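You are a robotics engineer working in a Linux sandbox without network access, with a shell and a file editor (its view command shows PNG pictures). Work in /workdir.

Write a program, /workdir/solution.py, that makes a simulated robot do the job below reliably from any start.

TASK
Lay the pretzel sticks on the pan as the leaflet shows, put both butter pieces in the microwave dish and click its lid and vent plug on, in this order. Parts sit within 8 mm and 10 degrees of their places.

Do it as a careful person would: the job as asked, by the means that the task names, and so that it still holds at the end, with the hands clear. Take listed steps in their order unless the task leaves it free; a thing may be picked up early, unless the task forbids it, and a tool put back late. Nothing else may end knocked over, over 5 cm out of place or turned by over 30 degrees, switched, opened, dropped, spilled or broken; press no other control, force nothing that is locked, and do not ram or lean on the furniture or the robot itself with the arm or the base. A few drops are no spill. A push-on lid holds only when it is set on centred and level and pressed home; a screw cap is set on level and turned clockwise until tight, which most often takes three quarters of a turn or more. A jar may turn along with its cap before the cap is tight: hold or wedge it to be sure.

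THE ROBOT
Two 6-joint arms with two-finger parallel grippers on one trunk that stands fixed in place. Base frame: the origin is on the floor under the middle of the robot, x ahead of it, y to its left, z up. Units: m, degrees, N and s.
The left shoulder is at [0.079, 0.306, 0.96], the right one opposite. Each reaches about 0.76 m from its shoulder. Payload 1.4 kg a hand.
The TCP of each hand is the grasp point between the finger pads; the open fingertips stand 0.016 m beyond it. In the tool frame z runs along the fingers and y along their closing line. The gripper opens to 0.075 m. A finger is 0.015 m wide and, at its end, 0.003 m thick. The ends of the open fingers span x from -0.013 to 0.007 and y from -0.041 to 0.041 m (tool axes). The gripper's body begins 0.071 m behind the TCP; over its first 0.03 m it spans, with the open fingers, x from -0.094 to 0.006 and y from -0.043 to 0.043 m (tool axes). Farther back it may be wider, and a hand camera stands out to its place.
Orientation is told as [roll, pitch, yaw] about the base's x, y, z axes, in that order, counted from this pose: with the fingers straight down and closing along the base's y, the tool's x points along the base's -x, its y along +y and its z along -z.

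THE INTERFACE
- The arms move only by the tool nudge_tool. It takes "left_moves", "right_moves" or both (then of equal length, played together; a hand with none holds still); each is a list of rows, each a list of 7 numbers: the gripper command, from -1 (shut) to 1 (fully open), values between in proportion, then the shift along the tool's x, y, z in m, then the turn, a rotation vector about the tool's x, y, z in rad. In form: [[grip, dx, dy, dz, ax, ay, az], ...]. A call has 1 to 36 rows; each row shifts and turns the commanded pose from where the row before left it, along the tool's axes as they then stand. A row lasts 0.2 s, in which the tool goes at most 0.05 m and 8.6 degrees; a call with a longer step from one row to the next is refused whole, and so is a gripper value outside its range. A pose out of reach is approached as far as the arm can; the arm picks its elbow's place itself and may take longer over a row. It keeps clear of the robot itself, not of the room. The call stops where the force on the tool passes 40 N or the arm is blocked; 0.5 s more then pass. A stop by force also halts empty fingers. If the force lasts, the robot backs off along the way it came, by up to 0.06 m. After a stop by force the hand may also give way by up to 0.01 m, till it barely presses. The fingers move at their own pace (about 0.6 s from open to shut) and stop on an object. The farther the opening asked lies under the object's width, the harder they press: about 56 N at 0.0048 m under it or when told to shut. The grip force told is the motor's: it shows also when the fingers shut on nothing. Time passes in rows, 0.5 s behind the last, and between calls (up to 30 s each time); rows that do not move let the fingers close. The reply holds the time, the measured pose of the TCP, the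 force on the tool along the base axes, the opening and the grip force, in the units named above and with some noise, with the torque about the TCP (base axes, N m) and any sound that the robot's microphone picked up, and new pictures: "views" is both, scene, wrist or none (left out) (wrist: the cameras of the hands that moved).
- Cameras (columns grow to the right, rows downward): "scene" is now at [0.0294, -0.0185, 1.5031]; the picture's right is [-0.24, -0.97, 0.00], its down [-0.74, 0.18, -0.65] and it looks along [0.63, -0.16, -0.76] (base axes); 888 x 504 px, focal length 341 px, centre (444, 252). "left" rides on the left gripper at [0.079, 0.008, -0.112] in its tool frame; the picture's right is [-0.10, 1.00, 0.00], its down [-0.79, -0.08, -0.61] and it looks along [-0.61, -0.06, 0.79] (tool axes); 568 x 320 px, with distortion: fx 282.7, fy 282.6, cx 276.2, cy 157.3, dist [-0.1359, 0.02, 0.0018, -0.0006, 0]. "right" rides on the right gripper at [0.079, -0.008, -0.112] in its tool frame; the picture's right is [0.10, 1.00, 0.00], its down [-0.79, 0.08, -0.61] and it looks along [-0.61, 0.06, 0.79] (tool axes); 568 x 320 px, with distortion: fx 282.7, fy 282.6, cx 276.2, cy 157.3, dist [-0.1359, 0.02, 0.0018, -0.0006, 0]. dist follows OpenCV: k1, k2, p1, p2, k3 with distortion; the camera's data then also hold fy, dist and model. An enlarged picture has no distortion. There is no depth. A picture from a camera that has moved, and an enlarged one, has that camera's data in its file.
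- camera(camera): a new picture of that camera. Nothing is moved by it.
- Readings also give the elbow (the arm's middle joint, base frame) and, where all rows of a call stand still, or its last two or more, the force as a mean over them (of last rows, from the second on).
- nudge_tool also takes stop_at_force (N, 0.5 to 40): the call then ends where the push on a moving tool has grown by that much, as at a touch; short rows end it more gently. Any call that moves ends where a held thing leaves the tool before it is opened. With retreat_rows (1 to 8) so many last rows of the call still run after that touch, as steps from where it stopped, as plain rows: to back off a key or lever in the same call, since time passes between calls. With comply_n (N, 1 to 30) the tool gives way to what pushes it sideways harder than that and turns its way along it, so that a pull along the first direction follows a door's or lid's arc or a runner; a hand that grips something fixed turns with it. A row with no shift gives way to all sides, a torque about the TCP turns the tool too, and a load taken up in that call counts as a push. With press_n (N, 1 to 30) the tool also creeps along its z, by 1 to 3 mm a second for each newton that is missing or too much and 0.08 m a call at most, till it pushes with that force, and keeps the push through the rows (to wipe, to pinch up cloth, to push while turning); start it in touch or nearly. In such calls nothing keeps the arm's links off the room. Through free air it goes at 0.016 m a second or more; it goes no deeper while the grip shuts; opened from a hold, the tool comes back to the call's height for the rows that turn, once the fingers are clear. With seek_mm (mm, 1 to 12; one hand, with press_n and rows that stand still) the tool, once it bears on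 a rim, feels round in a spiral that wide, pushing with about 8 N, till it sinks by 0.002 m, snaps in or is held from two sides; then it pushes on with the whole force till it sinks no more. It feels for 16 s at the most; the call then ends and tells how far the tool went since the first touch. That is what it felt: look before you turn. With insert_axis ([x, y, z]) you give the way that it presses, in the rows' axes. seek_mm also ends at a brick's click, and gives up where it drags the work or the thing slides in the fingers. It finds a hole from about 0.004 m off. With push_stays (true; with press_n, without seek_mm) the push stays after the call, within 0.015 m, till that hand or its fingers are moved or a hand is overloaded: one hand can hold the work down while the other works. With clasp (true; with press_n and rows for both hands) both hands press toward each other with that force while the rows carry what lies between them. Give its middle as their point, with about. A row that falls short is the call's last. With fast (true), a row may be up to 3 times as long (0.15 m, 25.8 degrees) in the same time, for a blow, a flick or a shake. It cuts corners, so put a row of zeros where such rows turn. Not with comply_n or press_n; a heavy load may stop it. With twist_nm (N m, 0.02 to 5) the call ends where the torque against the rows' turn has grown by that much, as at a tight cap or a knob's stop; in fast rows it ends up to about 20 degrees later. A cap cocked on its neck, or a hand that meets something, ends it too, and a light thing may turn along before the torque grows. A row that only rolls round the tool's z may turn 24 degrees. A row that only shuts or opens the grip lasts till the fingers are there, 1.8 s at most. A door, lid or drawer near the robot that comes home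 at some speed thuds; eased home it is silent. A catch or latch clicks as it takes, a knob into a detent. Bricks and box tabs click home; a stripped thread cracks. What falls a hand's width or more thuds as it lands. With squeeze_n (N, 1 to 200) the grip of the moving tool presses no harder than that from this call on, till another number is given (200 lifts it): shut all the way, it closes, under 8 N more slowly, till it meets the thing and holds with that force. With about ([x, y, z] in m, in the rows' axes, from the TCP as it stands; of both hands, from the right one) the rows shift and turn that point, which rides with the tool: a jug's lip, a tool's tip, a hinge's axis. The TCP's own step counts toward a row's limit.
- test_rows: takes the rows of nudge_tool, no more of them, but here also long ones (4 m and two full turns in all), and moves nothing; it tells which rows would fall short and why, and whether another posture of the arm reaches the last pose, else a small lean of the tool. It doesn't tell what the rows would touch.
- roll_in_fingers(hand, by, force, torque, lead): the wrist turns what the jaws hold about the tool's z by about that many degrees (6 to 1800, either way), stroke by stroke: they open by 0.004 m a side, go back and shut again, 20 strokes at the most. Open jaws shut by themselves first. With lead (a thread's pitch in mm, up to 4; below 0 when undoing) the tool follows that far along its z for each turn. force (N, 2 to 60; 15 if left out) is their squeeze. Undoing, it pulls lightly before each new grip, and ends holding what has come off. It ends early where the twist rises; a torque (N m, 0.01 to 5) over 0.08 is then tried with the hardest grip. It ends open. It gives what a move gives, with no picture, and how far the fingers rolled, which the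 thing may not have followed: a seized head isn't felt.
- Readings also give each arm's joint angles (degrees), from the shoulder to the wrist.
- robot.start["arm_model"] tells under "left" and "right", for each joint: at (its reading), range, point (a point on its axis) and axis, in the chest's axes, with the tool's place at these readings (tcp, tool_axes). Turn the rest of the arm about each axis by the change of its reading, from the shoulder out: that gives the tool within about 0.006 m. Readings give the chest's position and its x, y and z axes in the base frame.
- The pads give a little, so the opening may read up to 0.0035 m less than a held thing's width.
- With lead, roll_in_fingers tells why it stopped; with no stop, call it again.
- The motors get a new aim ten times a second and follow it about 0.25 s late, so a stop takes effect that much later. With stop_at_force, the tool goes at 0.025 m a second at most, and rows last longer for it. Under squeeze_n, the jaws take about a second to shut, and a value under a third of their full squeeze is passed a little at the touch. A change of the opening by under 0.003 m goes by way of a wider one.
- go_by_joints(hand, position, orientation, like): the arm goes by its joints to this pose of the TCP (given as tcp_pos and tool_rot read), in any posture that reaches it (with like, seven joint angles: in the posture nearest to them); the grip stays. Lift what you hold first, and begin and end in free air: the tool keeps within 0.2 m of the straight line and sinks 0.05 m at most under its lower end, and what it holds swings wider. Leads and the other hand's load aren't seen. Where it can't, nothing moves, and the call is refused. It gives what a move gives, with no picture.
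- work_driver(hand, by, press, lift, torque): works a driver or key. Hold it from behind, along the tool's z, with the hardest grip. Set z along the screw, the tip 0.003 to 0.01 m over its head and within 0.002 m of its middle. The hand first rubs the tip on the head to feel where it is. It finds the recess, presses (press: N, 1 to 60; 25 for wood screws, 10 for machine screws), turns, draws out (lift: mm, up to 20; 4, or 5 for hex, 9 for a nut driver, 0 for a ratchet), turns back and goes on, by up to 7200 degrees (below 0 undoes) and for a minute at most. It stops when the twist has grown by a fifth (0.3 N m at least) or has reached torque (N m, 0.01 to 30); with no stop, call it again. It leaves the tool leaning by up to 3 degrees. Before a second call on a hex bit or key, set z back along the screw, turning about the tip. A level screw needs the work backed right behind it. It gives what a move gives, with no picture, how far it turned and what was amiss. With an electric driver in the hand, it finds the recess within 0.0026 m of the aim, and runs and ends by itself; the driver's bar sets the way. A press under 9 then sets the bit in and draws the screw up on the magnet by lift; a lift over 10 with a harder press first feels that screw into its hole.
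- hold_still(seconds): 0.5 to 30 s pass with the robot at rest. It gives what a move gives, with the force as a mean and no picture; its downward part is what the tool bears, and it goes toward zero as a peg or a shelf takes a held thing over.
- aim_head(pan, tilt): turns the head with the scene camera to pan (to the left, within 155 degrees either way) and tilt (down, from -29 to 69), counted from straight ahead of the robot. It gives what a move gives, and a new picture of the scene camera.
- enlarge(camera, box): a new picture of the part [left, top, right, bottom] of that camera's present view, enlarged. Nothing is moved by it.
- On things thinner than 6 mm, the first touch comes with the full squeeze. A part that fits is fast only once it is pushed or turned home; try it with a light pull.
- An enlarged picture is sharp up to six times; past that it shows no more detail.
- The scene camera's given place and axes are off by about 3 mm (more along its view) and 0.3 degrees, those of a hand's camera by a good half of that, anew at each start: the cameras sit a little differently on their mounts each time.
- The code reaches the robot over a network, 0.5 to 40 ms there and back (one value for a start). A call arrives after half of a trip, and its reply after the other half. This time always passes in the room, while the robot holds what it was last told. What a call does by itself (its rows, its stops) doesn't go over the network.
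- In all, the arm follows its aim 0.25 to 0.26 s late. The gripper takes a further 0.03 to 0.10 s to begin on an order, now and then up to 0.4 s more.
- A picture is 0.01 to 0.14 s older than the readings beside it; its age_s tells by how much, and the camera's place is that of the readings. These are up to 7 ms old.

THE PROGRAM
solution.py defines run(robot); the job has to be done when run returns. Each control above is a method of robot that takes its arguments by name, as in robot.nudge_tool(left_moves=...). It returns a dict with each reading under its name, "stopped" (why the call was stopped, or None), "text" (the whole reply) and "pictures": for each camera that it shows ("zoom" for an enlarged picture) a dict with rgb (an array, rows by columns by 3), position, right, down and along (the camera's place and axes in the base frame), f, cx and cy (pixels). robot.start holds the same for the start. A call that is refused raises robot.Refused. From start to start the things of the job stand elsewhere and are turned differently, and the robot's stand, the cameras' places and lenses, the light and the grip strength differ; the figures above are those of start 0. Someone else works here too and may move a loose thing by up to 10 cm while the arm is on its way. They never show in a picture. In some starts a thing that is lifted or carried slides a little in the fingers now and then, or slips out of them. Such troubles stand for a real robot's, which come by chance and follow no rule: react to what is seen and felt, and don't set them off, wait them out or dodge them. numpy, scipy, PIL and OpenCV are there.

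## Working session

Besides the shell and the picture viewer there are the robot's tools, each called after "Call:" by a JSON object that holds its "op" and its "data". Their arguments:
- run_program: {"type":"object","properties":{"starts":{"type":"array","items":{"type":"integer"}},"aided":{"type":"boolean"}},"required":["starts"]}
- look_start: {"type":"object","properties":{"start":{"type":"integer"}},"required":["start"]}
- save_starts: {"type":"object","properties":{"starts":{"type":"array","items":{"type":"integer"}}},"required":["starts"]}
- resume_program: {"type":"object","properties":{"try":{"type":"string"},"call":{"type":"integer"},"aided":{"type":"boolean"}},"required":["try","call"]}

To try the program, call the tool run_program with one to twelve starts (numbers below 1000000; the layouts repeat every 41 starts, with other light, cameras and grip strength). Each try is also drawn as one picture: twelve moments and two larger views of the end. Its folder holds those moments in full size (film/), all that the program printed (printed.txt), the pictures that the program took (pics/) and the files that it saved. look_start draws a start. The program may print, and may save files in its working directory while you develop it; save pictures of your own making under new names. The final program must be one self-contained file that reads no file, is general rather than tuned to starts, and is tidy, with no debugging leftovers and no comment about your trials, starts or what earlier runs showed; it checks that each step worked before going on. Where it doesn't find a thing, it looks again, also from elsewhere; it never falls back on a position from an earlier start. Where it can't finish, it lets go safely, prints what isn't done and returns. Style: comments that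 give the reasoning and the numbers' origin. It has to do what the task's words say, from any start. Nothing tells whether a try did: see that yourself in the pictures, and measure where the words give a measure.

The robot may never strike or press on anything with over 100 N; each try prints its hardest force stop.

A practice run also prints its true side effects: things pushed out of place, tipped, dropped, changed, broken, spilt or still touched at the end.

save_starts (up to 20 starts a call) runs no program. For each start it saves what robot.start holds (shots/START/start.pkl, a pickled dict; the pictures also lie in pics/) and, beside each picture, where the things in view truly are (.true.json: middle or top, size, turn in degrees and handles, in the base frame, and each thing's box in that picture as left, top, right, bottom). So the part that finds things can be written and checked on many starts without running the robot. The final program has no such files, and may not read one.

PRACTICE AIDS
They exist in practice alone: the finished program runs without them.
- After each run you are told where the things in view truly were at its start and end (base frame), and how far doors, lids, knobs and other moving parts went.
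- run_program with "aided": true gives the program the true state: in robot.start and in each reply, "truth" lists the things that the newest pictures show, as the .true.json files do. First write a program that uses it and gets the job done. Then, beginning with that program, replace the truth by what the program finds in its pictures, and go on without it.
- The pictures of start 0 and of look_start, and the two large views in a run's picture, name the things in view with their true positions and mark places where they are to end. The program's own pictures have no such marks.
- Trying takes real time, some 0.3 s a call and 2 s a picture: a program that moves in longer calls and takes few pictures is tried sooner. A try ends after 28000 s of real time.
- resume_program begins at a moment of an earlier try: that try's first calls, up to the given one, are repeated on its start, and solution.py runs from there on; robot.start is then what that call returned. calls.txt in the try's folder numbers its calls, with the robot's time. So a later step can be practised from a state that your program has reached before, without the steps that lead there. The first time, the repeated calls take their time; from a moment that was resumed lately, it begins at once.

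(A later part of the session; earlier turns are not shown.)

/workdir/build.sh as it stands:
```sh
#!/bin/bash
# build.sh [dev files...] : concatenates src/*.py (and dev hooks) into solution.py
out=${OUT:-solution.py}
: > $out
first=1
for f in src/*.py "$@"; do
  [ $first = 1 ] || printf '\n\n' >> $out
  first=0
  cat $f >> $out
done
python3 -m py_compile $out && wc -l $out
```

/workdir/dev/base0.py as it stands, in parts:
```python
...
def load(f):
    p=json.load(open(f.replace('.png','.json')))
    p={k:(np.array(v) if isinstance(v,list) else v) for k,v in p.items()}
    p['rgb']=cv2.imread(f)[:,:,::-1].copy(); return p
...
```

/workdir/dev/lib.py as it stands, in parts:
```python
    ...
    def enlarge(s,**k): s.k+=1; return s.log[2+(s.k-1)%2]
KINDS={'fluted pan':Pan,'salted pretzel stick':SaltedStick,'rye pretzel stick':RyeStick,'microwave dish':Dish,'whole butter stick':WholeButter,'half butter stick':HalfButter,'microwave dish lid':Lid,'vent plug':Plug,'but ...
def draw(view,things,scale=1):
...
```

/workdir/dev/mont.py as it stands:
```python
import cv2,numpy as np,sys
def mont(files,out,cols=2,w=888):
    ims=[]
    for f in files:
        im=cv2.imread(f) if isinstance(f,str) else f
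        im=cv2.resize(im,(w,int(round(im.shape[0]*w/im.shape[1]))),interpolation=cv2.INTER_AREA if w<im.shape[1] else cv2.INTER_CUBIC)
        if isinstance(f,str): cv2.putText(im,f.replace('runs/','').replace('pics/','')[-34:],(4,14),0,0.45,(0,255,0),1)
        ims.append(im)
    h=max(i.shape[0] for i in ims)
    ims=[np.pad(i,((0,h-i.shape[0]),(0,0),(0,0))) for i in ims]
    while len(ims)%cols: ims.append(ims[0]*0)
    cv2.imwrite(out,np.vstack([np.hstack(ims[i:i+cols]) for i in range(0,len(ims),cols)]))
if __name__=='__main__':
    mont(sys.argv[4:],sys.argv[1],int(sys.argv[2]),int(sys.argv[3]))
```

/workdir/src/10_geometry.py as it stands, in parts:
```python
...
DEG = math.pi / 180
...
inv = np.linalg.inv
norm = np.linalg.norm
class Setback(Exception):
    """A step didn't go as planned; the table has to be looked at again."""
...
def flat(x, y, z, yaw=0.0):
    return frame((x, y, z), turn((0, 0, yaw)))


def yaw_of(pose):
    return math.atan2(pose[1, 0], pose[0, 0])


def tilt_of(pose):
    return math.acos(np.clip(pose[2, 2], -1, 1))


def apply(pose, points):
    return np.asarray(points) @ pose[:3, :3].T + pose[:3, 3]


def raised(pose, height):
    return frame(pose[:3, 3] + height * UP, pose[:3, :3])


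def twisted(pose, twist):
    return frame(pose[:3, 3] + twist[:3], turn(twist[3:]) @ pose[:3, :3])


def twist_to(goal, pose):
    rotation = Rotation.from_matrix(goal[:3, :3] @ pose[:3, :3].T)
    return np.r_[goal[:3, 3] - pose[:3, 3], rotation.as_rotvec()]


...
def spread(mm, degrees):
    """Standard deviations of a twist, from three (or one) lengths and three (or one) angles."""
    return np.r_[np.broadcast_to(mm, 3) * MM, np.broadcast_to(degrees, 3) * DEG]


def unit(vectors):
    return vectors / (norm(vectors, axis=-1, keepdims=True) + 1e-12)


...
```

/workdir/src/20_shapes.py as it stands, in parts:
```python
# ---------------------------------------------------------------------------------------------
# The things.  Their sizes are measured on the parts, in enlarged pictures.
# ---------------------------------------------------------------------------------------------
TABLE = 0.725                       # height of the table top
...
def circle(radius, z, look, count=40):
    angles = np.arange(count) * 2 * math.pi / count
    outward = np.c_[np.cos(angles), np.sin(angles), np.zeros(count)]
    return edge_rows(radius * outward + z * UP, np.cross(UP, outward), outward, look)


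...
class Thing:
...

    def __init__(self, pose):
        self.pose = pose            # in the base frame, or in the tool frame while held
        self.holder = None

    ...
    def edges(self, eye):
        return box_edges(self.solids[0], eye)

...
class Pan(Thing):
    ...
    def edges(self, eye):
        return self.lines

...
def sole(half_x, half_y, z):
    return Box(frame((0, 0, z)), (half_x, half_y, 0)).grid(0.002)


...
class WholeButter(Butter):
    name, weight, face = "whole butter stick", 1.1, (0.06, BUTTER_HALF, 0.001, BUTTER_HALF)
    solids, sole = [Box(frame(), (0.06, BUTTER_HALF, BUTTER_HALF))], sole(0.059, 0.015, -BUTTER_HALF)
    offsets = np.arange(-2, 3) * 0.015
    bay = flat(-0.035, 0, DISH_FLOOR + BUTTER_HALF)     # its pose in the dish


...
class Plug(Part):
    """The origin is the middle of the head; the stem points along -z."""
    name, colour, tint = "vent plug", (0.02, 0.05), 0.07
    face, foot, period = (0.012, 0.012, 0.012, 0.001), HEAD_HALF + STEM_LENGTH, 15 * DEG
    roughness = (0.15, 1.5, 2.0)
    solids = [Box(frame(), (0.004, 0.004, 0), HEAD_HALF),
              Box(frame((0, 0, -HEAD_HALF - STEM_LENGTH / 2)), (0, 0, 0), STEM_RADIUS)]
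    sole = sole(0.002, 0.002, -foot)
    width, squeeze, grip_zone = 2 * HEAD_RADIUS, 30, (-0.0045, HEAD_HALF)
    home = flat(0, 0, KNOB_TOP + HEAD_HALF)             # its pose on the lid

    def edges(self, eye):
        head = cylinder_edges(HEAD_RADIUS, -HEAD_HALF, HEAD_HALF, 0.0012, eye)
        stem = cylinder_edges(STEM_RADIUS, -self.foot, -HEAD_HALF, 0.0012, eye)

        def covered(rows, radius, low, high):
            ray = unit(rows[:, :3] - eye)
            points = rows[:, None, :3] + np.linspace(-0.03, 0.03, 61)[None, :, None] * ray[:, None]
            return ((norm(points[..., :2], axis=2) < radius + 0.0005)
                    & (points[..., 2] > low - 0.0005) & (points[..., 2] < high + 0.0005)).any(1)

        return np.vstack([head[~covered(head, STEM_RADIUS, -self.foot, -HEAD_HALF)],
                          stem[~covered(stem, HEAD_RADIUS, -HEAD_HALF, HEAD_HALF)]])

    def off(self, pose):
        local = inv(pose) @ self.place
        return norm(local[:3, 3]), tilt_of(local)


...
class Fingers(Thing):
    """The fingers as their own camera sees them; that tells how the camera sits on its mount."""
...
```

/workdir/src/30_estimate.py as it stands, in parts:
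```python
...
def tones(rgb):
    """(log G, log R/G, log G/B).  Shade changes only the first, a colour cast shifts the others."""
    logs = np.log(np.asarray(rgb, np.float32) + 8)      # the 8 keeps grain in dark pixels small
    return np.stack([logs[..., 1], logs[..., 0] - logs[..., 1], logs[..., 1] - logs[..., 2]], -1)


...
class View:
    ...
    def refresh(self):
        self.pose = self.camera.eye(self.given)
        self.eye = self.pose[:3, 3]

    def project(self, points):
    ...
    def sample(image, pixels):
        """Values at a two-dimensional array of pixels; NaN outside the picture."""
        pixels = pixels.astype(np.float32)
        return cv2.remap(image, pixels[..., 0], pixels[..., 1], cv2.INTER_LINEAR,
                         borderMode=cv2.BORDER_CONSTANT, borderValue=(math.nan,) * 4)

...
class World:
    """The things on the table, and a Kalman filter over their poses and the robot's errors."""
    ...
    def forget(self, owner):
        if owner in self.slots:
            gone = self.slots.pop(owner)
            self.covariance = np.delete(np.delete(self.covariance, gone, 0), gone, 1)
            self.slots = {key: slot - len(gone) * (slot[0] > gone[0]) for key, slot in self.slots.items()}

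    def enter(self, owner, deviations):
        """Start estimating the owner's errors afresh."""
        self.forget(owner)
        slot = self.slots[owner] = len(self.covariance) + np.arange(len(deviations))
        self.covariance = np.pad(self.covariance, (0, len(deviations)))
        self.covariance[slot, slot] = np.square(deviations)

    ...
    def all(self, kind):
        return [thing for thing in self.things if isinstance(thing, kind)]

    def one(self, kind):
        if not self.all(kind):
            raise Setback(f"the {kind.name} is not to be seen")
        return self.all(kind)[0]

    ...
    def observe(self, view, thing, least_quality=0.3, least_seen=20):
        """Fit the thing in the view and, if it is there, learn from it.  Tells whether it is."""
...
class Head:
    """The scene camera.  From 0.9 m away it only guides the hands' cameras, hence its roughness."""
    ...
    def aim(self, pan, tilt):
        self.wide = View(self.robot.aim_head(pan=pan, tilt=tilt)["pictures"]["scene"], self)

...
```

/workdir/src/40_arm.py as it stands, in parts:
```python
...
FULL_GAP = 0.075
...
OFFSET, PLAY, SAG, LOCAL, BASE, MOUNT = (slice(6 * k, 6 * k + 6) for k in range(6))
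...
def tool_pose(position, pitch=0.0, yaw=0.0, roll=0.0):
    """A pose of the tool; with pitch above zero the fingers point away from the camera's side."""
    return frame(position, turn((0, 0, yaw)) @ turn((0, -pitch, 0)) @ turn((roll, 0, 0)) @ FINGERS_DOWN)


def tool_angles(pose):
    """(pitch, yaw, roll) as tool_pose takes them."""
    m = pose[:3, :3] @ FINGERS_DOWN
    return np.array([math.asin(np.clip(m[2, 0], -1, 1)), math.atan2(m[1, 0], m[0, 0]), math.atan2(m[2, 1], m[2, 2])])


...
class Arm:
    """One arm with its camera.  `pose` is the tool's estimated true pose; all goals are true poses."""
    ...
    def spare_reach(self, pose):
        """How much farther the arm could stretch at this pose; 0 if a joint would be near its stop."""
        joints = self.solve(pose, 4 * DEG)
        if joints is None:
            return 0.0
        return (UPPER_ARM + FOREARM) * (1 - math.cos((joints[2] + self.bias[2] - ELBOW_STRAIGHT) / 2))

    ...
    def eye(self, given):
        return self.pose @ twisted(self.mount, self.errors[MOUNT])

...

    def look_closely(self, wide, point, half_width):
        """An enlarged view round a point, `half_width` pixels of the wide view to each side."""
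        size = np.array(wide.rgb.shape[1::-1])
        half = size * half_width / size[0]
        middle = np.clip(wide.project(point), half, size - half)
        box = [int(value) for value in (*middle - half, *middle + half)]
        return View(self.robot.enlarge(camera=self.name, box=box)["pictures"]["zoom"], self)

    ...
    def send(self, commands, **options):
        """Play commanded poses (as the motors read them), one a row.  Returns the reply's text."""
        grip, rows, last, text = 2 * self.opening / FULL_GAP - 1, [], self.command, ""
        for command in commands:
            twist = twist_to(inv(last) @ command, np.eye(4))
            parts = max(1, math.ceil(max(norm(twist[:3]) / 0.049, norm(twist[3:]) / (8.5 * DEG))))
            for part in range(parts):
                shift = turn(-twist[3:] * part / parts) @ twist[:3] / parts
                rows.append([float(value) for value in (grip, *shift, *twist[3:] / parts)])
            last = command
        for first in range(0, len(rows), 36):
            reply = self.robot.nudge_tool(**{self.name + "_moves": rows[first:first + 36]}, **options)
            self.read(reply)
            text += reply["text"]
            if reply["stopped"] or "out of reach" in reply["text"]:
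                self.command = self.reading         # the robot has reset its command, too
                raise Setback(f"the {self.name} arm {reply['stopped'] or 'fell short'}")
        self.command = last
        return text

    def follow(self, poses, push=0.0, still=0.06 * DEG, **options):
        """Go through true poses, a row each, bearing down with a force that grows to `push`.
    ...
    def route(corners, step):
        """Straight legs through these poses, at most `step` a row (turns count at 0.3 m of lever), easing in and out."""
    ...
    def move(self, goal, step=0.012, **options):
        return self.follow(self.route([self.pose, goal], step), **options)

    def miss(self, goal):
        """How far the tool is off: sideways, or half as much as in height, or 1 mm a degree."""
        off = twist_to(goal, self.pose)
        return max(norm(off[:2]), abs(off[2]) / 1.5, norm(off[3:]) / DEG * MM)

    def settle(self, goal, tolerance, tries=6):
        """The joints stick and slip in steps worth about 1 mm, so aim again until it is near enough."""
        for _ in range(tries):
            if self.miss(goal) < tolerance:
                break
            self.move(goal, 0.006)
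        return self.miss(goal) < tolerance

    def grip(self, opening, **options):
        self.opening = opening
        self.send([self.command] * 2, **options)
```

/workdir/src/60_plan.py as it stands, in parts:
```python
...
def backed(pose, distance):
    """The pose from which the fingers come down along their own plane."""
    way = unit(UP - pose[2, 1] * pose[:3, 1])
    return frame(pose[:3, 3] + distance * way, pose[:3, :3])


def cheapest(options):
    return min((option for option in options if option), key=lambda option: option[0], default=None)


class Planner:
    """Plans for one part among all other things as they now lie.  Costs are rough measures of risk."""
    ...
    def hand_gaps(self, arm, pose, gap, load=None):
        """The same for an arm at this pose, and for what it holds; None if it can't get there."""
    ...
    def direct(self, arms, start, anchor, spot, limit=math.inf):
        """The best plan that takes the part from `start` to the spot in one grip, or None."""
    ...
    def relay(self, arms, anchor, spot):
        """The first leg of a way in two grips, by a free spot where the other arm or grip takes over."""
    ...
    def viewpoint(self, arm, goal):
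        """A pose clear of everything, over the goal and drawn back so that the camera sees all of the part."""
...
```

```bash
cd /workdir && cat > src/70_job.py <<'E'
# ---------------------------------------------------------------------------------------------
# The job
# ---------------------------------------------------------------------------------------------

HOVER = 0.026                       # this far over a grip, the fingertips clear every part's top
IN_PLACE = (0.0065, 7 * DEG)        # the task's 8 mm and 10 degrees, less the error of measuring


class Job:
    def __init__(self, robot):
        self.robot, self.world = robot, World()
        self.head = Head(robot, self.world)
        self.arms = [Arm(robot, self.world, name) for name in ("left", "right")]
        self.clicked = set()

    # Looking and travelling

    def travel(self, arm, goal):
        arm.follow(arm.route(Planner(self.world, arm.held).way(arm, goal), 0.03 if arm.held else 0.045))

    def park(self, arm):
        if norm(twist_to(arm.park, arm.pose)[:3]) > 0.04:
            self.travel(arm, arm.park)

    def look(self, arm, *needed):
        """Learn from all that the hand's camera shows; the needed things must be among it."""
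        view = arm.look()
        near = [thing for thing in self.world.things if norm(thing.centre - view.eye) < 0.5]
        shown = [thing for thing in sorted(near, key=lambda thing: thing.roughness[1])
                 if self.world.observe(view, thing)]
        for thing in needed:
            if thing not in shown:
                raise Setback(f"the {thing.name} is not where it was expected")
        return view

    def calibrate(self, arm):
        """Learn the arm's errors by looking at the pan from postures that differ in every joint."""
        world, pan = self.world, self.world.one(Pan)
        planner, towards = Planner(world), pan.centre - arm.seat[:3, 3]
        azimuth = math.atan2(towards[1], towards[0])
        fingers = Fingers(np.eye(4))
        fingers.holder = arm
        world.enter(fingers, spread(0.2, 0.1))
        for number, (pitch, yaw, roll, height) in enumerate(((12, 0, 0, 0.13), (15, 40, 12, 0.11), (28, 5, -15, 0.08),
                                                             (12, -40, -8, 0.15), (-10, -10, 12, 0.11))):
            pose = tool_pose((0, 0, TABLE + height), pitch * DEG, azimuth / 2 + yaw * DEG, roll * DEG)
            pose[:2, 3] = (pan.centre + 0.07 * pose[:3, 0])[:2]
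            for _ in range(15):     # draw back towards the shoulder until it is easy to reach
                if arm.spare_reach(pose) > 0.01 and planner.hand_gaps(arm, pose, arm.gap).min() > 0.025:
                    break
                pose[:2, 3] -= 0.02 * unit(towards[:2])
            else:
                continue
            self.travel(arm, pose)
            if number == 0:
                view = arm.look()
                pixels = view.project(apply(pan.pose, sole(0.14, 0.08, 0.01)))[None]
                chroma = tones(view.sample(view.rgb, pixels)[view.sample(view.free, pixels) > 0.5])[:, 1:]
                arm.cast = np.quantile(chroma, 0.35, axis=0)
            world.observe(self.look(arm), fingers)
        world.forget(fingers)
        self.park(arm)

    # Taking and leaving

    def berth(self, arm, part, place, grasp, taking):
        berth = Planner(self.world, part).berth(arm, place, grasp, taking)
        if not berth:
            raise Setback(f"there is no room for the fingers round the {part.name}")
        return berth

    def take(self, plan):
        arm, part = plan.arm, plan.part
        berth = self.berth(arm, part, part.place, plan.grasp, True)

        def goal():
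            return raised(part.place @ berth.turn @ plan.grasp, berth.lift)

        arm.opening = FULL_GAP
        self.travel(arm, Planner(self.world).viewpoint(arm, goal()))
        self.look(arm, part)
        berth = self.berth(arm, part, part.place, plan.grasp, True)
        arm.opening = berth.opening
        arm.move(backed(goal(), HOVER), 0.02)
        self.look(arm, part)
        arm.settle(backed(goal(), HOVER - 0.003), 0.0015, 3)
        arm.move(goal(), 0.008)
        arm.settle(goal(), 0.0015, 2)
        if arm.miss(goal()) > 0.004:
            raise Setback(f"the fingers didn't get down round the {part.name}")
        arm.grip(0, squeeze_n=part.squeeze)
        if abs(arm.gap - part.width) > 0.006:
            arm.grip(berth.opening)
            raise Setback(f"the fingers missed the {part.name}")
        # The pads square and centre the part; along them it stays where it was.
        ideal = inv(plan.grasp)
        off = twist_to(inv(arm.pose) @ part.place @ berth.turn, ideal)
        part.pose, part.holder, arm.held = twisted(ideal, off * (1, 0, 1, 0, 1, 0)), arm, part
        self.world.enter(part, spread((1, 0.5, 0.7), 1))
        arm.move(backed(arm.pose, HOVER))

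    def bring(self, plan):
        """Carry the held part to just over its spot.  Returns the tool's goal, as a function of the estimates."""
        arm, part = plan.arm, plan.part
        anchors = [plan.anchor] if plan.anchor else []

        def place():
            return plan.anchor.place @ plan.spot if plan.anchor else plan.spot

        def goal():
            return raised(place() @ berth.turn @ inv(part.pose), berth.lift)

        berth = self.berth(arm, part, place(), inv(part.pose), False)
        self.travel(arm, Planner(self.world, part).viewpoint(arm, goal()))
        self.look(arm, part, *anchors)
        berth = self.berth(arm, part, place(), inv(part.pose), False)
        arm.settle(raised(goal(), arm.pose[2, 3] - goal()[2, 3]), 0.004, 2)
        arm.move(raised(goal(), 0.016))
        self.look(arm)
        berth = self.berth(arm, part, place(), inv(part.pose), False)
        arm.settle(raised(goal(), 0.013), 0.001, 4)
        return goal

    def let_go(self, arm):
        part = arm.held
        arm.grip(part.width + 0.007)
        part.pose, part.holder, arm.held = part.place, None, None
        self.world.enter(part, spread(2, 2))

    def leave(self, plan):
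        arm = plan.arm
        goal = self.bring(plan)
        arm.move(goal(), 0.005)
        if isinstance(plan.part, (Lid, Plug)) and plan.anchor:
            self.look(arm)
            for push in (4, 8, 14, 20, 28):
                text = arm.follow([goal()] * 2, push=push)
                if "click" in text:
                    self.clicked.add(type(plan.part))
                    break
            self.look(arm)
            arm.follow([arm.pose])
        else:
            arm.settle(goal(), 0.0012, 2)
        self.let_go(arm)
        arm.move(backed(arm.pose, 0.04))
        self.look(arm)

    def transfer(self, parts, anchor, spot):
        planners = [Planner(self.world, part) for part in parts]
        plan = cheapest(planner.direct(self.arms, planner.part.place, anchor, spot) for planner in planners)
        for planner in planners:
            plan = plan or planner.relay(self.arms, anchor, spot)
        if not plan:
            raise Setback(f"no grip is found for the {parts[0].name}")
        self.take(plan)
        self.leave(plan)

    # The steps

    def undone(self):
        """The steps still to do, in order: (parts that may serve, anchor, spot)."""
        world, steps = self.world, []
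        pan, dish = world.one(Pan), world.one(Dish)

        def sits(part, anchor, spot):
            return np.all(np.less(part.charted.off(anchor.charted.pose @ spot), IN_PLACE))

        for kind in (SaltedStick, RyeStick):
            # From the right, so that sticks from the board aren't carried over those already laid.
            spots = sorted(map(Pan.flute, kind.flutes), key=lambda spot: (pan.pose @ spot)[1, 3])
            loose = [stick for stick in world.all(kind) if not any(sits(stick, pan, spot) for spot in spots)]
            steps += [(loose, pan, spot) for spot in spots if not any(sits(stick, pan, spot) for stick in world.all(kind))]
        for kind in (WholeButter, HalfButter):
            if not sits(world.one(kind), dish, kind.bay):
                steps.append((world.all(kind), dish, kind.bay))
        for kind, anchor in ((Lid, dish), (Plug, world.one(Lid))):
            if not sits(world.one(kind), anchor, kind.home):
                steps.append((world.all(kind), anchor, kind.home))
        return steps

    def prepare(self):
        for arm in self.arms:
            arm.move(arm.park, 0.045)
        self.head.aim(0, 58)
        survey(self.world, self.head)
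        for arm in self.arms:
            self.calibrate(arm)

    def recover(self):
        for arm in self.arms:
            if arm.held:
                self.let_go(arm)
            self.park(arm)

    def do(self):
        self.prepare()
        setbacks = 0
        for _ in range(16):
            try:
                survey(self.world, self.head)
                steps = self.undone()
                if not steps:
                    print("Done.")
                    return
                self.transfer(*steps[0])
            except Setback as setback:
                print("Setback:", setback)
                setbacks += 1
                if setbacks > 2:
                    return
            self.recover()


def run(robot):
    Job(robot).do()
E
cat > dev/hooks.py <<'E'
# ---- dev hooks ----
import pickle, time, traceback
np.set_printoptions(precision=1, suppress=True, linewidth=220)
LOG = open('log.txt', 'w'); REC = []; VIEWS = []; T0 = time.time()
def note(*a): print(*a, file=LOG, flush=True)
def mmdeg(t): return np.round(t / spread(1, 1), 1)
def ps(p): return '(%.3f %.3f %.3f y%.0f t%.0f)' % (*p[:3, 3], yaw_of(p) / DEG, tilt_of(p) / DEG)
def ts(p): return '(%.3f %.3f %.3f p%.0f y%.0f r%.0f)' % (*p[:3, 3], *tool_angles(p) / DEG)
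class Spy:
    def __init__(s, r): s.r = r; s.start = r.start; s.Refused = r.Refused; s.n = 0
    def __getattr__(s, name):
        def call(**k):
            rep = getattr(s.r, name)(**k); s.n += 1
            REC.append((s.n, name, k, {a: b for a, b in rep.items() if a != 'pictures'}))
            extra = [l for l in rep['text'].split('\n') if l and not l.startswith(('clock', 'left', 'right', 'chest', 'head'))]
            if name == 'nudge_tool' and (extra or rep['stopped']): note('   !!', s.n, rep['stopped'], extra)
            return rep
        return call
def overlay(view, things, scale):
    im = cv2.resize(np.clip(view.rgb, 0, 255).astype(np.uint8)[:, :, ::-1], None, fx=scale, fy=scale, interpolation=cv2.INTER_CUBIC)
    view.refresh()
    for t in things:
        e = t.edges(apply(inv(t.place), view.eye))
        for u, v in (view.project(apply(t.place, e[:, :3])) + .5) * scale - .5:
            if abs(u) < 5000 and abs(v) < 5000: cv2.circle(im, (int(round(u)), int(round(v))), 1 if scale > 1 else 0, (0, 0, 255) if t in getattr(view, 'ok', things) else (255, 255, 0), -1)
    return im
def wrap(cls, name):
    def deco(f):
        old = getattr(cls, name)
        setattr(cls, name, lambda *a, **k: f(old, *a, **k))
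    return deco
LAST = {}
@wrap(Fit, '__init__')
def _(old, s, *a, **k): old(s, *a, **k); LAST['fit'] = s
@wrap(World, 'loosen')
def _(old, s, *a, **k): old(s, *a, **k); LAST['loose'] = '~'
@wrap(World, 'observe')
def _(old, s, view, thing, *a, **k):
    LAST['loose'] = ''; ok = old(s, view, thing, *a, **k); f = LAST['fit']
    view.ok = getattr(view, 'ok', []) + [thing] * bool(ok)
    if f.seen >= 20:
        LAST.setdefault('obs', []).append('%s%s%s %d/%.2f/%.1f' % ('' if ok else 'x', LAST['loose'], ''.join(c for c in type(thing).__name__ if c.isupper()) if sum(c.isupper() for c in type(thing).__name__) > 1 else type(thing).__name__, f.seen, f.quality, norm(f.twist[:3]) * 1e3))
    return ok
@wrap(Job, 'look')
def _(old, s, arm, *need, **k):
    LAST['obs'] = []; p0 = arm.pose.copy(); LAST['views'] = []
    try: return old(s, arm, *need, **k)
    finally:
        note('   look', s.robot.n, 'd', mmdeg(twist_to(arm.pose, p0)), '|', ', '.join(LAST['obs']), '| held %s' % mmdeg(twist_to(arm.held.pose, LAST.get('held0', arm.held.pose))) if arm.held else '')
        for n, v in LAST['views']:
            cv2.imwrite('v%03d.jpg' % n, overlay(v, s.world.things, 1.6 if v.rgb.shape[1] < 600 else 1.01), [cv2.IMWRITE_JPEG_QUALITY, 85])
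            VIEWS.append(dict(n=n, arm=arm.name, eye=v.pose, tool=arm.pose, gap=arm.gap, cast=arm.cast, things=[(type(t).__name__, t.place, t.holder is not None) for t in s.world.things]))
for nm in ('look', 'look_closely'):
    @wrap(Arm, nm)
    def _(old, s, *a, **k):
        v = old(s, *a, **k); LAST.setdefault('views', []).append((s.robot.n, v)); return v
@wrap(Arm, 'follow')
def _(old, s, poses, *a, **k):
    try: return old(s, poses, *a, **k)
    finally: note('  ', s.name[0], s.robot.n, 'n%d' % len(poses), ts(poses[-1]), 'miss', mmdeg(twist_to(s.pose, poses[-1])), 'F', s.force, 'gap %.1f' % (s.gap * 1e3), k or '')
@wrap(Arm, 'grip')
def _(old, s, *a, **k):
    try: return old(s, *a, **k)
    finally: note('   grip', s.robot.n, a, k, 'gap %.1f' % (s.gap * 1e3))
@wrap(Job, 'take')
def _(old, s, p):
    note('TAKE', s.robot.n, p.part.name, ps(p.part.place), p.arm.name, 'cost %.1f' % p.cost, 'grasp', ts(p.grasp), 'to', p.anchor and p.anchor.name, ps(p.spot), 't=%.0f' % (time.time() - T0))
    r = old(s, p); LAST['held0'] = p.part.pose.copy(); return r
@wrap(Job, 'berth')
def _(old, s, *a):
    b = old(s, *a)
    txt = '   berth c%.1f lean %.0f lift %.1f open %.0f' % (b.cost, tilt_of(b.turn) / DEG, b.lift * 1e3, b.opening * 1e3)
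    note(txt); return b
@wrap(Job, 'calibrate')
def _(old, s, arm):
    old(s, arm); e = arm.errors
    note('CAL', arm.name, 'off', e[OFFSET] / DEG, 'play', e[PLAY] / DEG * 10, 'sag', e[SAG] / DEG, 'base', mmdeg(e[BASE]), 'mount', mmdeg(e[MOUNT]), 'cast', arm.cast * 100, 'head', mmdeg(s.head.error))
@wrap(Setback, '__init__')
def _(old, s, *a): old(s, *a); note('SETBACK', *a)
@wrap(Chart, '__init__')
def _(old, s, *a): old(s, *a); LAST['chart'] = s
_survey = survey
def survey(world, head):
    before = list(world.things); _survey(world, head)
    note('SURVEY', head.robot.n, len(world.things), '; '.join('%s %s s%.2f' % (t.name, ps(t.pose), getattr(t, 'score', [0])[0]) for t in world.things if t not in before))
    cv2.imwrite('s%03d.jpg' % head.robot.n, np.hstack([overlay(v, world.things, 1) for v in LAST['chart'].views if not v.__dict__.pop('ok', None) is 0]))
def truth_report(robot):
    """aided only: true offsets of the parts from their places"""
    T = {}
    for n, name, k, rep in REC[::-1]:
        if name == 'enlarge' and k['camera'] == 'scene' and 'truth' in rep:
            for t in rep['truth']: T[t['name'], tuple(t['centre'])] = t
        elif T: break
    T = list(T.values()); out = []
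    P = lambda t: flat(*t['centre'], t['yaw'] * DEG)
    for anchor, names in (('fluted pan', ('pretzel',)), ('microwave dish', ('butter stick', 'lid', 'vent plug'))):
        for a in [t for t in T if t['name'] == anchor]:
            for t in T:
                if any(n in t['name'] for n in names):
                    L = inv(P(a)) @ P(t)
                    out.append('%s[%.0f %.0f %.0f y%.0f t%d]' % (t['name'][:2], *L[:3, 3] * 1e3, (yaw_of(L) / DEG + 45) % 90 - 45, t['tilt']))
    if out: note('TRUTH', *out)
def run(robot):
    robot = Spy(robot)
    try: Job(robot).do()
    except Exception: note(traceback.format_exc()); print('CRASH')
    truth_report(robot); note('END calls', robot.n, 't=%.0f' % (time.time() - T0), 'cpu %.0f' % time.process_time())
    pickle.dump((REC, VIEWS), open('rec.pkl', 'wb'))
E
sed -i "s/ if not v.__dict__.pop('ok', None) is 0\]/ if v.__dict__.pop('ok', 1) is not None]/" dev/hooks.py
./build.sh dev/hooks.py
```

```text
1803 solution.py
```

Call:
{"op": "run_program", "data": {"starts": [11,0], "aided": true}}

```text
start 11: the program ran to its end; ended at 265 s after 111 calls; force stops 0; side effects: salted stick broken; salted stick broken; picture: runs/010_start11/film.png
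truly, at the start (base frame, m): fluted pan middle [0.42, -0.063, 0.734], turned -92.0 degrees; salted pretzel stick middle [0.41, 0.439, 0.751], turned 0.0 degrees; rye pretzel stick middle [0.291, 0.255, 0.737], turned 98.0 degrees; salted pretzel stick middle [0.414, 0.392, 0.751], turned -1.0 degrees; rye pretzel stick middle [0.405, 0.345, 0.751], turned 1.0 degrees; salted pretzel stick middle [0.401, 0.246, 0.751], turned -173.0 degrees; rye pretzel stick middle [0.302, 0.136, 0.748], turned -10.0 degrees; salted pretzel stick middle [0.413, 0.298, 0.751], turned 0.0 degrees; microwave dish middle [0.396, -0.352, 0.748], turned -88.0 degrees; whole butter stick middle [0.292, -0.397, 0.747], turned -95.0 degrees; half butter stick middle [0.303, -0.276, 0.747], turned -95.0 degrees; microwave dish lid middle [0.495, -0.355, 0.737], turned -90.0 degrees; vent plug middle [0.299, -0.017, 0.736], turned 75.0 degrees; plug rest middle [0.277, -0.16, 0.731], turned -90.0 degrees; butter board middle [0.296, -0.352, 0.728], turned -95.0 degrees; dough board middle [0.41, 0.298, 0.732], turned -90.0 degrees
truly, at the end (base frame, m): fluted pan middle [0.42, -0.063, 0.734], turned -92.0 degrees; salted pretzel stick middle [0.409, -0.185, 0.741], turned -3.0 degrees; rye pretzel stick middle [0.291, 0.255, 0.737], turned 98.0 degrees; salted pretzel stick middle [0.414, 0.392, 0.751], turned -1.0 degrees; rye pretzel stick middle [0.405, 0.345, 0.751], turned 1.0 degrees; salted pretzel stick middle [0.401, 0.246, 0.751], turned -173.0 degrees; rye pretzel stick middle [0.302, 0.136, 0.748], turned -10.0 degrees; salted pretzel stick middle [0.419, -0.184, 0.764], turned -1.0 degrees; microwave dish middle [0.396, -0.352, 0.748], turned -88.0 degrees; whole butter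 stick middle [0.292, -0.397, 0.747], turned -95.0 degrees; half butter stick middle [0.303, -0.276, 0.747], turned -95.0 degrees; microwave dish lid middle [0.495, -0.355, 0.737], turned -90.0 degrees; vent plug middle [0.299, -0.017, 0.736], turned 75.0 degrees; dough board middle [0.41, 0.298, 0.732], turned -90.0 degrees; caddy handle middle [0.292, -0.605, 0.751], turned 0.0 degrees; caddy slat middle [0.347, -0.6, 0.753], turned -90.0 degrees
Setback: the fingers missed the salted stick
Setback: the fingers missed the salted stick
Setback: the fingers missed the salted stick

start 0: the program ran to its end; ended at 245 s after 110 calls; force stops 0; side effects: salted stick broken; salted stick broken; picture: runs/010_start0/film.png
truly, at the start (base frame, m): fluted pan middle [0.531, -0.096, 0.734], turned -91.0 degrees; salted pretzel stick middle [0.465, 0.412, 0.751], turned 12.0 degrees; rye pretzel stick middle [0.533, 0.212, 0.751], turned -1.0 degrees; salted pretzel stick middle [0.535, 0.353, 0.751], turned -1.0 degrees; rye pretzel stick middle [0.415, 0.302, 0.746], turned -1.0 degrees; salted pretzel stick middle [0.381, -0.075, 0.737], turned 97.0 degrees; rye pretzel stick middle [0.525, 0.156, 0.751], turned 172.0 degrees; salted pretzel stick middle [0.534, 0.259, 0.751], turned 0.0 degrees; microwave dish middle [0.496, -0.404, 0.748], turned -92.0 degrees; whole butter stick middle [0.396, -0.437, 0.747], turned -95.0 degrees; half butter stick middle [0.391, -0.332, 0.747], turned 82.0 degrees; microwave dish lid middle [0.595, -0.405, 0.737], turned -90.0 degrees; vent plug middle [0.33, -0.319, 0.736], turned 46.0 degrees; plug rest middle [0.377, -0.21, 0.731], turned -90.0 degrees; dough board middle [0.532, 0.259, 0.732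], turned -90.0 degrees; butter board middle [0.399, -0.392, 0.728], turned -95.0 degrees
truly, at the end (base frame, m): fluted pan middle [0.531, -0.094, 0.734], turned -91.0 degrees; salted pretzel stick middle [0.522, -0.129, 0.741], turned -1.0 degrees; rye pretzel stick middle [0.533, 0.212, 0.751], turned -1.0 degrees; salted pretzel stick middle [0.538, -0.151, 0.75], turned -1.0 degrees; rye pretzel stick middle [0.415, 0.302, 0.746], turned -1.0 degrees; salted pretzel stick middle [0.528, -0.217, 0.741], turned 1.0 degrees; rye pretzel stick middle [0.525, 0.156, 0.751], turned 172.0 degrees; salted pretzel stick middle [0.534, 0.259, 0.751], turned 0.0 degrees; microwave dish middle [0.496, -0.404, 0.748], turned -92.0 degrees; whole butter stick middle [0.396, -0.437, 0.747], turned -95.0 degrees; half butter stick middle [0.391, -0.332, 0.747], turned 82.0 degrees; microwave dish lid middle [0.595, -0.405, 0.737], turned -90.0 degrees; vent plug middle [0.33, -0.319, 0.736], turned 46.0 degrees; plug rest middle [0.377, -0.21, 0.731], turned -90.0 degrees; butter board middle [0.399, -0.392, 0.728], turned -95.0 degrees; leaflet middle [0.745, 0.07, 0.83], turned -97.0 degrees
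Setback: there is no room for the fingers round the salted stick
Setback: the fingers missed the salted stick
Setback: there is no room for the fingers round the salted stick
```

```bash
cd /workdir && wc -l src/* && head -62 runs/010_start11/log.txt | cut -c1-260; python3 - <<'E'
import pickle
for s in (11,0):
  R,V=pickle.load(open(f'/workdir/runs/010_start{s}/rec.pkl','rb'))
  for n,name,k,r in R:
    if 'squeeze_n' in k:
        h='left' if 'left_moves' in k else 'right'
        print(s,n,[(x[3][h+'_finger_gap'],x[3][h+'_gripper_force']) for x in R[n-1:n+5] if h+'_finger_gap' in x[3]])
E
```

```text
  136 src/10_geometry.py
  313 src/20_shapes.py
  269 src/30_estimate.py
  273 src/40_arm.py
  265 src/50_survey.py
  209 src/60_plan.py
  216 src/70_job.py
 1681 total
   l 1 n14 (0.200 0.500 0.980 p10 y25 r-0) miss [ 0.1  0.2 -1.7 -0.1  0.3 -0.3] F [-1.  -3.8 -2.2] gap 75.0 
   r 2 n9 (0.200 -0.500 0.980 p10 y-25 r0) miss [-0.6  0.2 -1.4  0.2  0.8  0.3] F [ 0.2  2.7 -1.5] gap 75.0 
SURVEY 5 15 pan (0.423 -0.067 0.725 y88 t0) s0.38; dough board (0.411 0.291 0.725 y90 t0) s0.36; dish (0.399 -0.356 0.725 y-88 t0) s0.24; butter board (0.300 -0.355 0.725 y84 t0) s0.18; lid (0.497 -0.358 0.735 y90 t0) s0.59; whole butter stick (0.295 -0.401 0.
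   l 6 n18 (0.360 -0.041 0.855 p12 y-23 r0) miss [ 2.3 -0.1  0.5 -0.2 -0.   0.3] F [-2.8  6.2 -0.3] gap 75.0 
   look 8 d [ 2.7 17.1 -9.6  2.2  3.4  1.6] | Pan 230/0.71/27.5, ~Lid 41/0.78/6.7, Dish 175/0.86/6.1, BB 29/0.78/2.8, HB 54/0.69/1.0, DB 37/0.79/2.7 
   l 9 n7 (0.343 -0.072 0.835 p15 y17 r12) miss [-1.   0.1  0.6 -0.4 -0.   0. ] F [-3.5  6.6  0.1] gap 75.0 
   look 10 d [ 1.  -0.8 -0.8 -0.  -0.7  0. ] | Pan 255/0.82/2.0, ~Lid 33/0.86/7.0, DB 52/0.94/3.9, Plug 29/0.77/1.2, SS 42/0.80/2.6, SS 82/0.37/6.5, RS 56/0.55/10.5, RS 62/0.46/2.9 
   l 11 n8 (0.364 -0.048 0.805 p28 y-18 r-15) miss [-2.6 -0.2 -1.5  0.5  0.3 -0.5] F [ 0.9 -2.8 -1.2] gap 75.0 
   look 12 d [-2.6  0.4 -2.4  0.1  0.8 -0.4] | Pan 236/0.61/4.7, Lid 90/0.34/1.3, ~Dish 193/0.73/4.9, BB 46/0.75/2.5, WB 62/0.72/1.5, HB 81/0.70/1.3 
   l 13 n8 (0.390 -0.006 0.875 p12 y-63 r-8) miss [ 0.8 -1.3  1.6  0.  -0.3  0. ] F [-3.5  2.4 -1. ] gap 75.0 
   look 14 d [-1.5 -0.4  1.6  0.   0.2  0.1] | Pan 210/0.61/2.4, Plug 25/0.90/1.7 
   l 15 n7 (0.335 -0.001 0.835 p-10 y-33 r12) miss [ 3.   0.  -1.  -0.2 -0.2  0.1] F [-2.5  4.3 -0.3] gap 75.0 
   look 16 d [ 1.3 -0.7  0.5 -0.1 -0.2  0.1] | Pan 132/0.74/1.9, BB 25/0.77/1.9, HB 48/0.65/1.0, DB 48/0.69/1.8, Plug 58/0.92/1.6, SS 23/0.37/1.8 
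   l 17 n17 (0.200 0.500 0.980 p10 y25 r0) miss [-0.  -2.8 -1.6 -0.6  0.8 -0.4] F [-1.  -2.9 -1.7] gap 75.0 
CAL left off [-0.3  0.5  0.3  3.2 -1.1  1.3] play [-1.5 -0.3  0.1 -0.4 -0.1  0.1] sag [ 0.  -0.  -0.   0.2 -0.1  0. ] base [11.4  2.2 -0.3  0.3 -0.3  0.5] mount [ 0.9  0.6  4.1  0.3  0.2 -0. ] cast [-4.4 -4.8] head [-3.9  1.8  4.9 -0.3 -0.   0.2]
   r 18 n14 (0.356 -0.086 0.855 p12 y16 r0) miss [ 0.4 -1.2  0.   0.  -0.  -0.5] F [-1.9 -3.4 -1.4] gap 75.0 
   look 20 d [  0.5 -12.2  -5.   -2.3   3.3   0.5] | Pan 231/0.79/20.6, Lid 64/0.69/2.2, Dish 47/0.90/2.2, DB 34/0.93/5.4, Plug 58/0.68/0.7, SS 30/0.85/1.1, SS 81/0.35/3.8, RS 60/0.41/5.1 
   r 21 n7 (0.382 -0.123 0.835 p15 y56 r12) miss [-0.2  1.7  0.   0.2 -0.4  0.1] F [-2.1 -0.9  0.2] gap 75.0 
   look 22 d [-0.3 -0.2  1.7 -0.   0.  -0.1] | Pan 203/0.73/1.7, xPlug 72/0.28/1.3, RS 43/0.41/4.6 
   r 23 n8 (0.362 -0.089 0.805 p28 y21 r-15) miss [-0.4 -1.8 -0.9 -0.1  0.3 -0.3] F [-1.3 -1.5  1.7] gap 75.0 
   look 24 d [ 0.  -0.8 -2.   0.1  0.2  0.1] | Pan 227/0.80/2.5, Lid 67/0.62/1.3, Dish 25/0.94/0.8, DB 23/0.96/2.9, Plug 54/0.65/0.8, SS 44/0.32/3.5, RS 20/0.46/0.9 
   r 25 n8 (0.356 -0.039 0.875 p12 y-24 r-8) miss [-1.3  1.   0.8 -0.1 -0.2  0.4] F [-3.2 -3.3  0. ] gap 75.0 
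   look 26 d [ 0.9  0.6  0.4  0.3 -0.1 -0. ] | Pan 245/0.69/1.7, ~Lid 67/0.81/4.5, Dish 193/0.84/2.2, BB 83/0.52/0.5, WB 50/0.64/2.3, HB 81/0.63/0.9, ~DB 35/0.47/7.1 
   r 27 n7 (0.351 -0.074 0.835 p-10 y6 r12) miss [ 0.1 -0.6  0.8 -0.2 -0.  -0.1] F [-2.4 -2.3 -0.2] gap 75.0 
   look 28 d [ 1.3  0.1 -0.1  0.1 -0.3  0. ] | Pan 177/0.79/2.1, ~DB 53/0.82/10.1, Plug 58/0.65/0.5, SS 47/0.70/2.8, SS 82/0.33/5.2, RS 65/0.75/13.1, RS 76/0.45/3.6 
   r 29 n15 (0.200 -0.500 0.980 p10 y-25 r0) miss [ 0.3  1.1 -0.4  0.5  0.1  0.3] F [-0.3  2.1 -1.7] gap 75.0 
CAL right off [-0.2  0.1 -0.3  3.6 -1.5 -0.8] play [-1.2 -0.2  0.  -0.3 -0.6 -0. ] sag [ 0.  -0.1 -0.1  0.   0.   0. ] base [10.1 -3.  -0.5 -1.2 -0.3 -0.4] mount [-1.6 -0.3  2.4  0.   0.2  0. ] cast [-3.2 -5.3] head [-5.4  1.8  6.7 -0.2  0.1  0. ]
SURVEY 31 15 lid (0.494 -0.361 0.735 y90 t0) s0.78
TAKE 31 salted stick (0.412 0.436 0.751 y-2 t0) left cost 11.8 grasp (-0.006 0.000 0.010 p25 y0 r0) to pan (-0.123 0.000 0.014 y90 t0) t=101
   berth c0.6 lean 0 lift 0.0 open 44
   l 32 n8 (0.366 0.437 0.805 p25 y-2 r-0) miss [-1.1  0.2 -0.3 -0.2  0.1  0.2] F [-2.3  0.2  0.4] gap 75.0 
   look 33 d [ 2.9 -2.1  1.7 -0.6 -0.4 -0.1] | DB 60/0.56/8.7, SS 82/0.49/15.7, SS 50/0.43/3.7, SS 30/0.48/5.4, SS 76/0.46/4.1, RS 60/0.41/8.6 
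   berth c0.6 lean 0 lift 0.0 open 44
   l 34 n3 (0.406 0.438 0.786 p25 y-1 r0) miss [ 0.4  0.4  0.3  0.1 -0.2  0.1] F [-2.9 -1.   0.8] gap 44.0 
   look 35 d [ 0.  -0.7 -0.3 -0.   0.2 -0. ] | DB 43/0.70/3.3, SS 68/0.51/13.0, SS 33/0.57/2.1, SS 55/0.46/0.9, RS 78/0.43/1.3 
   l 36 n1 (0.405 0.438 0.783 p25 y-0 r0) miss [-0.3 -1.  -0.4 -0.  -0.  -0. ] F [ 0.8 -0.7  1.8] gap 44.0 
   l 37 n4 (0.405 0.438 0.760 p25 y-0 r0) miss [-0.4 -0.4  0.3  0.   0.1 -0. ] F [1.9 0.1 1.3] gap 44.0 
   grip 38 (0,) {'squeeze_n': 14} gap 20.2
   l 39 n3 (0.405 0.438 0.786 p25 y-1 r0) miss [ 1.7  0.6  0.7  0.  -0.2 -0. ] F [ 0.5  0.7 -2.6] gap 18.9 
   berth c10.9 lean 16 lift 7.5 open 31
   l 40 n31 (0.409 -0.187 0.803 p24 y6 r-18) miss [ 3.   3.2  0.5  0.2 -0.1  0.3] F [ 0.7 -0.4  0.6] gap 18.7 
   look 41 d [-0.3  0.6 -2.2  0.3  0.  -0.1] | Pan 113/0.78/1.8, Lid 156/0.55/1.6, Dish 102/0.92/1.1, ~SS 46/0.66/18.2 | held [ 2.4 -0.2  7.2 -0.3 -9.2 -1.1]
   berth c9.4 lean 16 lift 4.5 open 31
   l 42 n12 (0.411 -0.185 0.801 p16 y2 r-17) miss [-0.  -1.7 -0.3  0.  -0.2 -0.2] F [-3.5  5.3 -0.6] gap 18.7 
   l 43 n3 (0.411 -0.185 0.778 p16 y2 r-17) miss [-0.9  0.2 -4.   0.4  0.2  0.2] F [ 5.  -7.4 -2.2] gap 18.7 
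   look 44 d [-0.1  0.2 -0.3  0.1  0.  -0. ] | Pan 108/0.77/0.3, Lid 143/0.52/1.1, Dish 136/0.90/0.5, SS 45/0.70/12.7 | held [ 0.9 -0.3  9.7 -0.4 -9.8 -1.4]
   berth c6.8 lean 16 lift 1.5 open 31
   l 45 n4 (0.409 -0.184 0.761 p15 y1 r-17) miss [-0.9  0.6 -5.2  0.   0.2  0.1] F [-2.1  1.6 -0.9] gap 18.9 
   l 46 n2 (0.409 -0.184 0.761 p15 y1 r-17) miss [ 0.2 -0.1 -1.9 -0.1 -0.1 -0. ] F [ 3.5 -4.3 -1.5] gap 18.9 
   l 47 n1 (0.409 -0.184 0.761 p15 y1 r-17) miss [-0.7  0.8 -0.7  0.2  0.2 -0.1] F [-5.2  6.9 -0.5] gap 18.9 
   grip 48 (0.031,) {} gap 30.8
   l 49 n5 (0.410 -0.174 0.800 p15 y1 r-17) miss [ 2.5 -1.8 -1.4 -0.4 -0.3  0.2] F [ 2.6 -4.5 -0.4] gap 30.8 
   look 50 d [ 1.5  1.  -0.9  0.1  0.   0.1] | Pan 131/0.77/0.6, Lid 142/0.58/0.7, Dish 137/0.92/0.3, SS 64/0.78/9.4 
   l 51 n22 (0.200 0.500 0.980 p10 y25 r0) miss [-1.5 -1.9  0.9  0.4 -0.3 -0.1] F [ 0.3 -1.6 -0.3] gap 30.8 
SURVEY 53 15 dough board (0.408 0.295 0.725 y90 t0) s0.51
TAKE 53 salted stick (0.412 0.295 0.750 y1 t0) left cost 12.6 grasp (-0.006 0.000 0.009 p30 y0 r0) to pan (-0.123 0.000 0.014 y90 t0) t=177
   berth c0.8 lean 0 lift 0.0 open 44
   l 54 n10 (0.366 0.293 0.805 p30 y1 r-0) miss [-1.9  0.8 -0.7 -0.2  0.5  0.3] F [-2.5  1.2  0.6] gap 74.6 
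   look 55 d [-0.4 -1.3 -0.8 -0.4  0.1  0. ] | Pan 62/0.65/1.6, DB 94/0.74/3.7, SS 82/0.46/10.9, SS 72/0.35/6.8, ~SS 75/0.32/13.8, RS 68/0.33/8.0 
   berth c0.8 lean 0 lift 0.0 open 44
   l 56 n4 (0.406 0.295 0.786 p30 y1 r0) miss [-0.2 -2.6  0.4 -0.1  0.  -0.3] F [ 0.4 -1.1 -0.1] gap 52.0 
   look 57 d [-0.  -0.8 -0.4 -0.2  0.1 -0. ] | Pan 39/0.74/0.5, DB 67/0.73/1.8, SS 70/0.44/10.0, xSS 62/0.30/0.9, xSS 71/0.27/10.0, RS 56/0.34/2.5 
11 38 [(0.0202, 9.0), (0.0189, 8.9), (0.0187, 8.2), (0.0187, 8.7), (0.0187, 8.3)]
11 60 [(0.0185, 9.4), (0.0185, 9.5), (0.0185, 9.0), (0.0185, 9.5)]
11 88 [(0.0179, 8.2), (0.0439, 0.1), (0.0439, 0.0), (0.075, 0.1)]
11 99 [(0.0172, 9.4), (0.044, 0.0), (0.044, 0.1), (0.075, 0.0)]
11 110 [(0.017, 9.2), (0.044, 0.1)]
0 38 [(0.0185, 9.4), (0.0185, 9.3), (0.0185, 9.7), (0.0185, 9.4), (0.0185, 9.6)]
0 55 [(0.0203, 11.1), (0.0185, 9.4), (0.0185, 9.5), (0.0185, 9.7), (0.0185, 9.9)]
0 78 [(0.0198, 11.8), (0.019, 8.6), (0.019, 9.2), (0.019, 8.9)]
0 104 [(0.0177, 8.1), (0.0445, 0.0), (0.0445, 0.0), (0.0749, 0.1)]
```

```bash
cd /workdir && python3 dev/mont.py /tmp/m.png 2 900 runs/010_start11/v0{08,33,35,41,44,50}.jpg; grep -E 'TAKE|SURVEY|TRUTH|END' runs/010_start*/log.txt | cut -c1-230 | tail -22
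```

```text
runs/010_start0/log.txt:TAKE 48 salted stick (0.467 0.412 0.751 y14 t2) left cost 12.5 grasp (-0.022 0.000 0.009 p35 y0 r0) to pan (-0.041 0.000 0.014 y90 t0) t=155
runs/010_start0/log.txt:SURVEY 71 15 
runs/010_start0/log.txt:TAKE 71 salted stick (0.540 0.355 0.751 y-0 t0) left cost 13.0 grasp (-0.022 0.000 0.009 p35 y0 r0) to pan (-0.041 0.000 0.014 y90 t0) t=228
runs/010_start0/log.txt:SURVEY 96 15 salted stick (0.542 -0.156 0.750 y178 t0) s0.27
runs/010_start0/log.txt:TAKE 96 salted stick (0.542 -0.156 0.750 y178 t0) right cost 16.5 grasp (0.040 0.000 0.010 p20 y0 r0) to pan (-0.041 0.000 0.014 y90 t0) t=304
runs/010_start0/log.txt:SURVEY 108 15 salted stick (0.534 -0.218 0.740 y1 t0) s0.26; salted stick (0.547 -0.151 0.746 y-1 t3) s0.24
runs/010_start0/log.txt:TAKE 108 salted stick (0.547 -0.151 0.746 y-1 t3) right cost 23.4 grasp (0.026 0.000 0.010 p15 y0 r0) to pan (-0.041 0.000 0.014 y90 t0) t=350
runs/010_start0/log.txt:TRUTH sa[35 -8 7 y0 t15] ry[-306 -3 17 y0 t0] sa[57 8 16 y0 t6] ry[-394 -123 12 y0 t9] sa[123 -1 7 y2 t0] ry[-250 -10 17 y-7 t0] sa[-353 -3 17 y1 t0] wh[36 -99 -1 y-3 t0] ha[-68 -107 -1 y-6 t0] mi[-2 99 -11
runs/010_start0/log.txt:END calls 110 t=363 cpu 86
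runs/010_start11/log.txt:SURVEY 5 15 pan (0.423 -0.067 0.725 y88 t0) s0.38; dough board (0.411 0.291 0.725 y90 t0) s0.36; dish (0.399 -0.356 0.725 y-88 t0) s0.24; butter board (0.300 -0.355 0.725 y84 t0) s0.18; lid (0.497 -0.358 0
runs/010_start11/log.txt:SURVEY 31 15 lid (0.494 -0.361 0.735 y90 t0) s0.78
runs/010_start11/log.txt:TAKE 31 salted stick (0.412 0.436 0.751 y-2 t0) left cost 11.8 grasp (-0.006 0.000 0.010 p25 y0 r0) to pan (-0.123 0.000 0.014 y90 t0) t=101
runs/010_start11/log.txt:SURVEY 53 15 dough board (0.408 0.295 0.725 y90 t0) s0.51
runs/010_start11/log.txt:TAKE 53 salted stick (0.412 0.295 0.750 y1 t0) left cost 12.6 grasp (-0.006 0.000 0.009 p30 y0 r0) to pan (-0.123 0.000 0.014 y90 t0) t=177
runs/010_start11/log.txt:SURVEY 78 15 salted stick (0.433 -0.196 0.740 y180 t1) s0.22; salted stick (0.416 0.438 0.750 y-0 t0) s0.07
runs/010_start11/log.txt:TAKE 78 salted stick (0.399 0.241 0.750 y7 t0) left cost 12.9 grasp (-0.006 0.000 0.009 p30 y0 r0) to pan (-0.123 0.000 0.014 y90 t0) t=259
runs/010_start11/log.txt:SURVEY 92 15 
runs/010_start11/log.txt:TAKE 92 salted stick (0.399 0.241 0.750 y7 t0) left cost 12.9 grasp (-0.006 0.000 0.009 p30 y0 r0) to pan (-0.123 0.000 0.014 y90 t0) t=312
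runs/010_start11/log.txt:SURVEY 103 15 
runs/010_start11/log.txt:TAKE 103 salted stick (0.399 0.241 0.750 y7 t0) left cost 12.9 grasp (-0.006 0.000 0.009 p30 y0 r0) to pan (-0.123 0.000 0.014 y90 t0) t=357
runs/010_start11/log.txt:TRUTH sa[122 -7 7 y-1 t0] ry[-313 -140 3 y10 t0] sa[-455 -22 17 y1 t0] ry[-407 -29 17 y3 t0] sa[-306 -30 17 y9 t0] ry[-195 -125 14 y-8 t10] sa[121 3 30 y1 t0] wh[41 -106 -1 y-7 t0] ha[-79 -90 -1 y-7 t0] mi
runs/010_start11/log.txt:END calls 111 t=387 cpu 107
```

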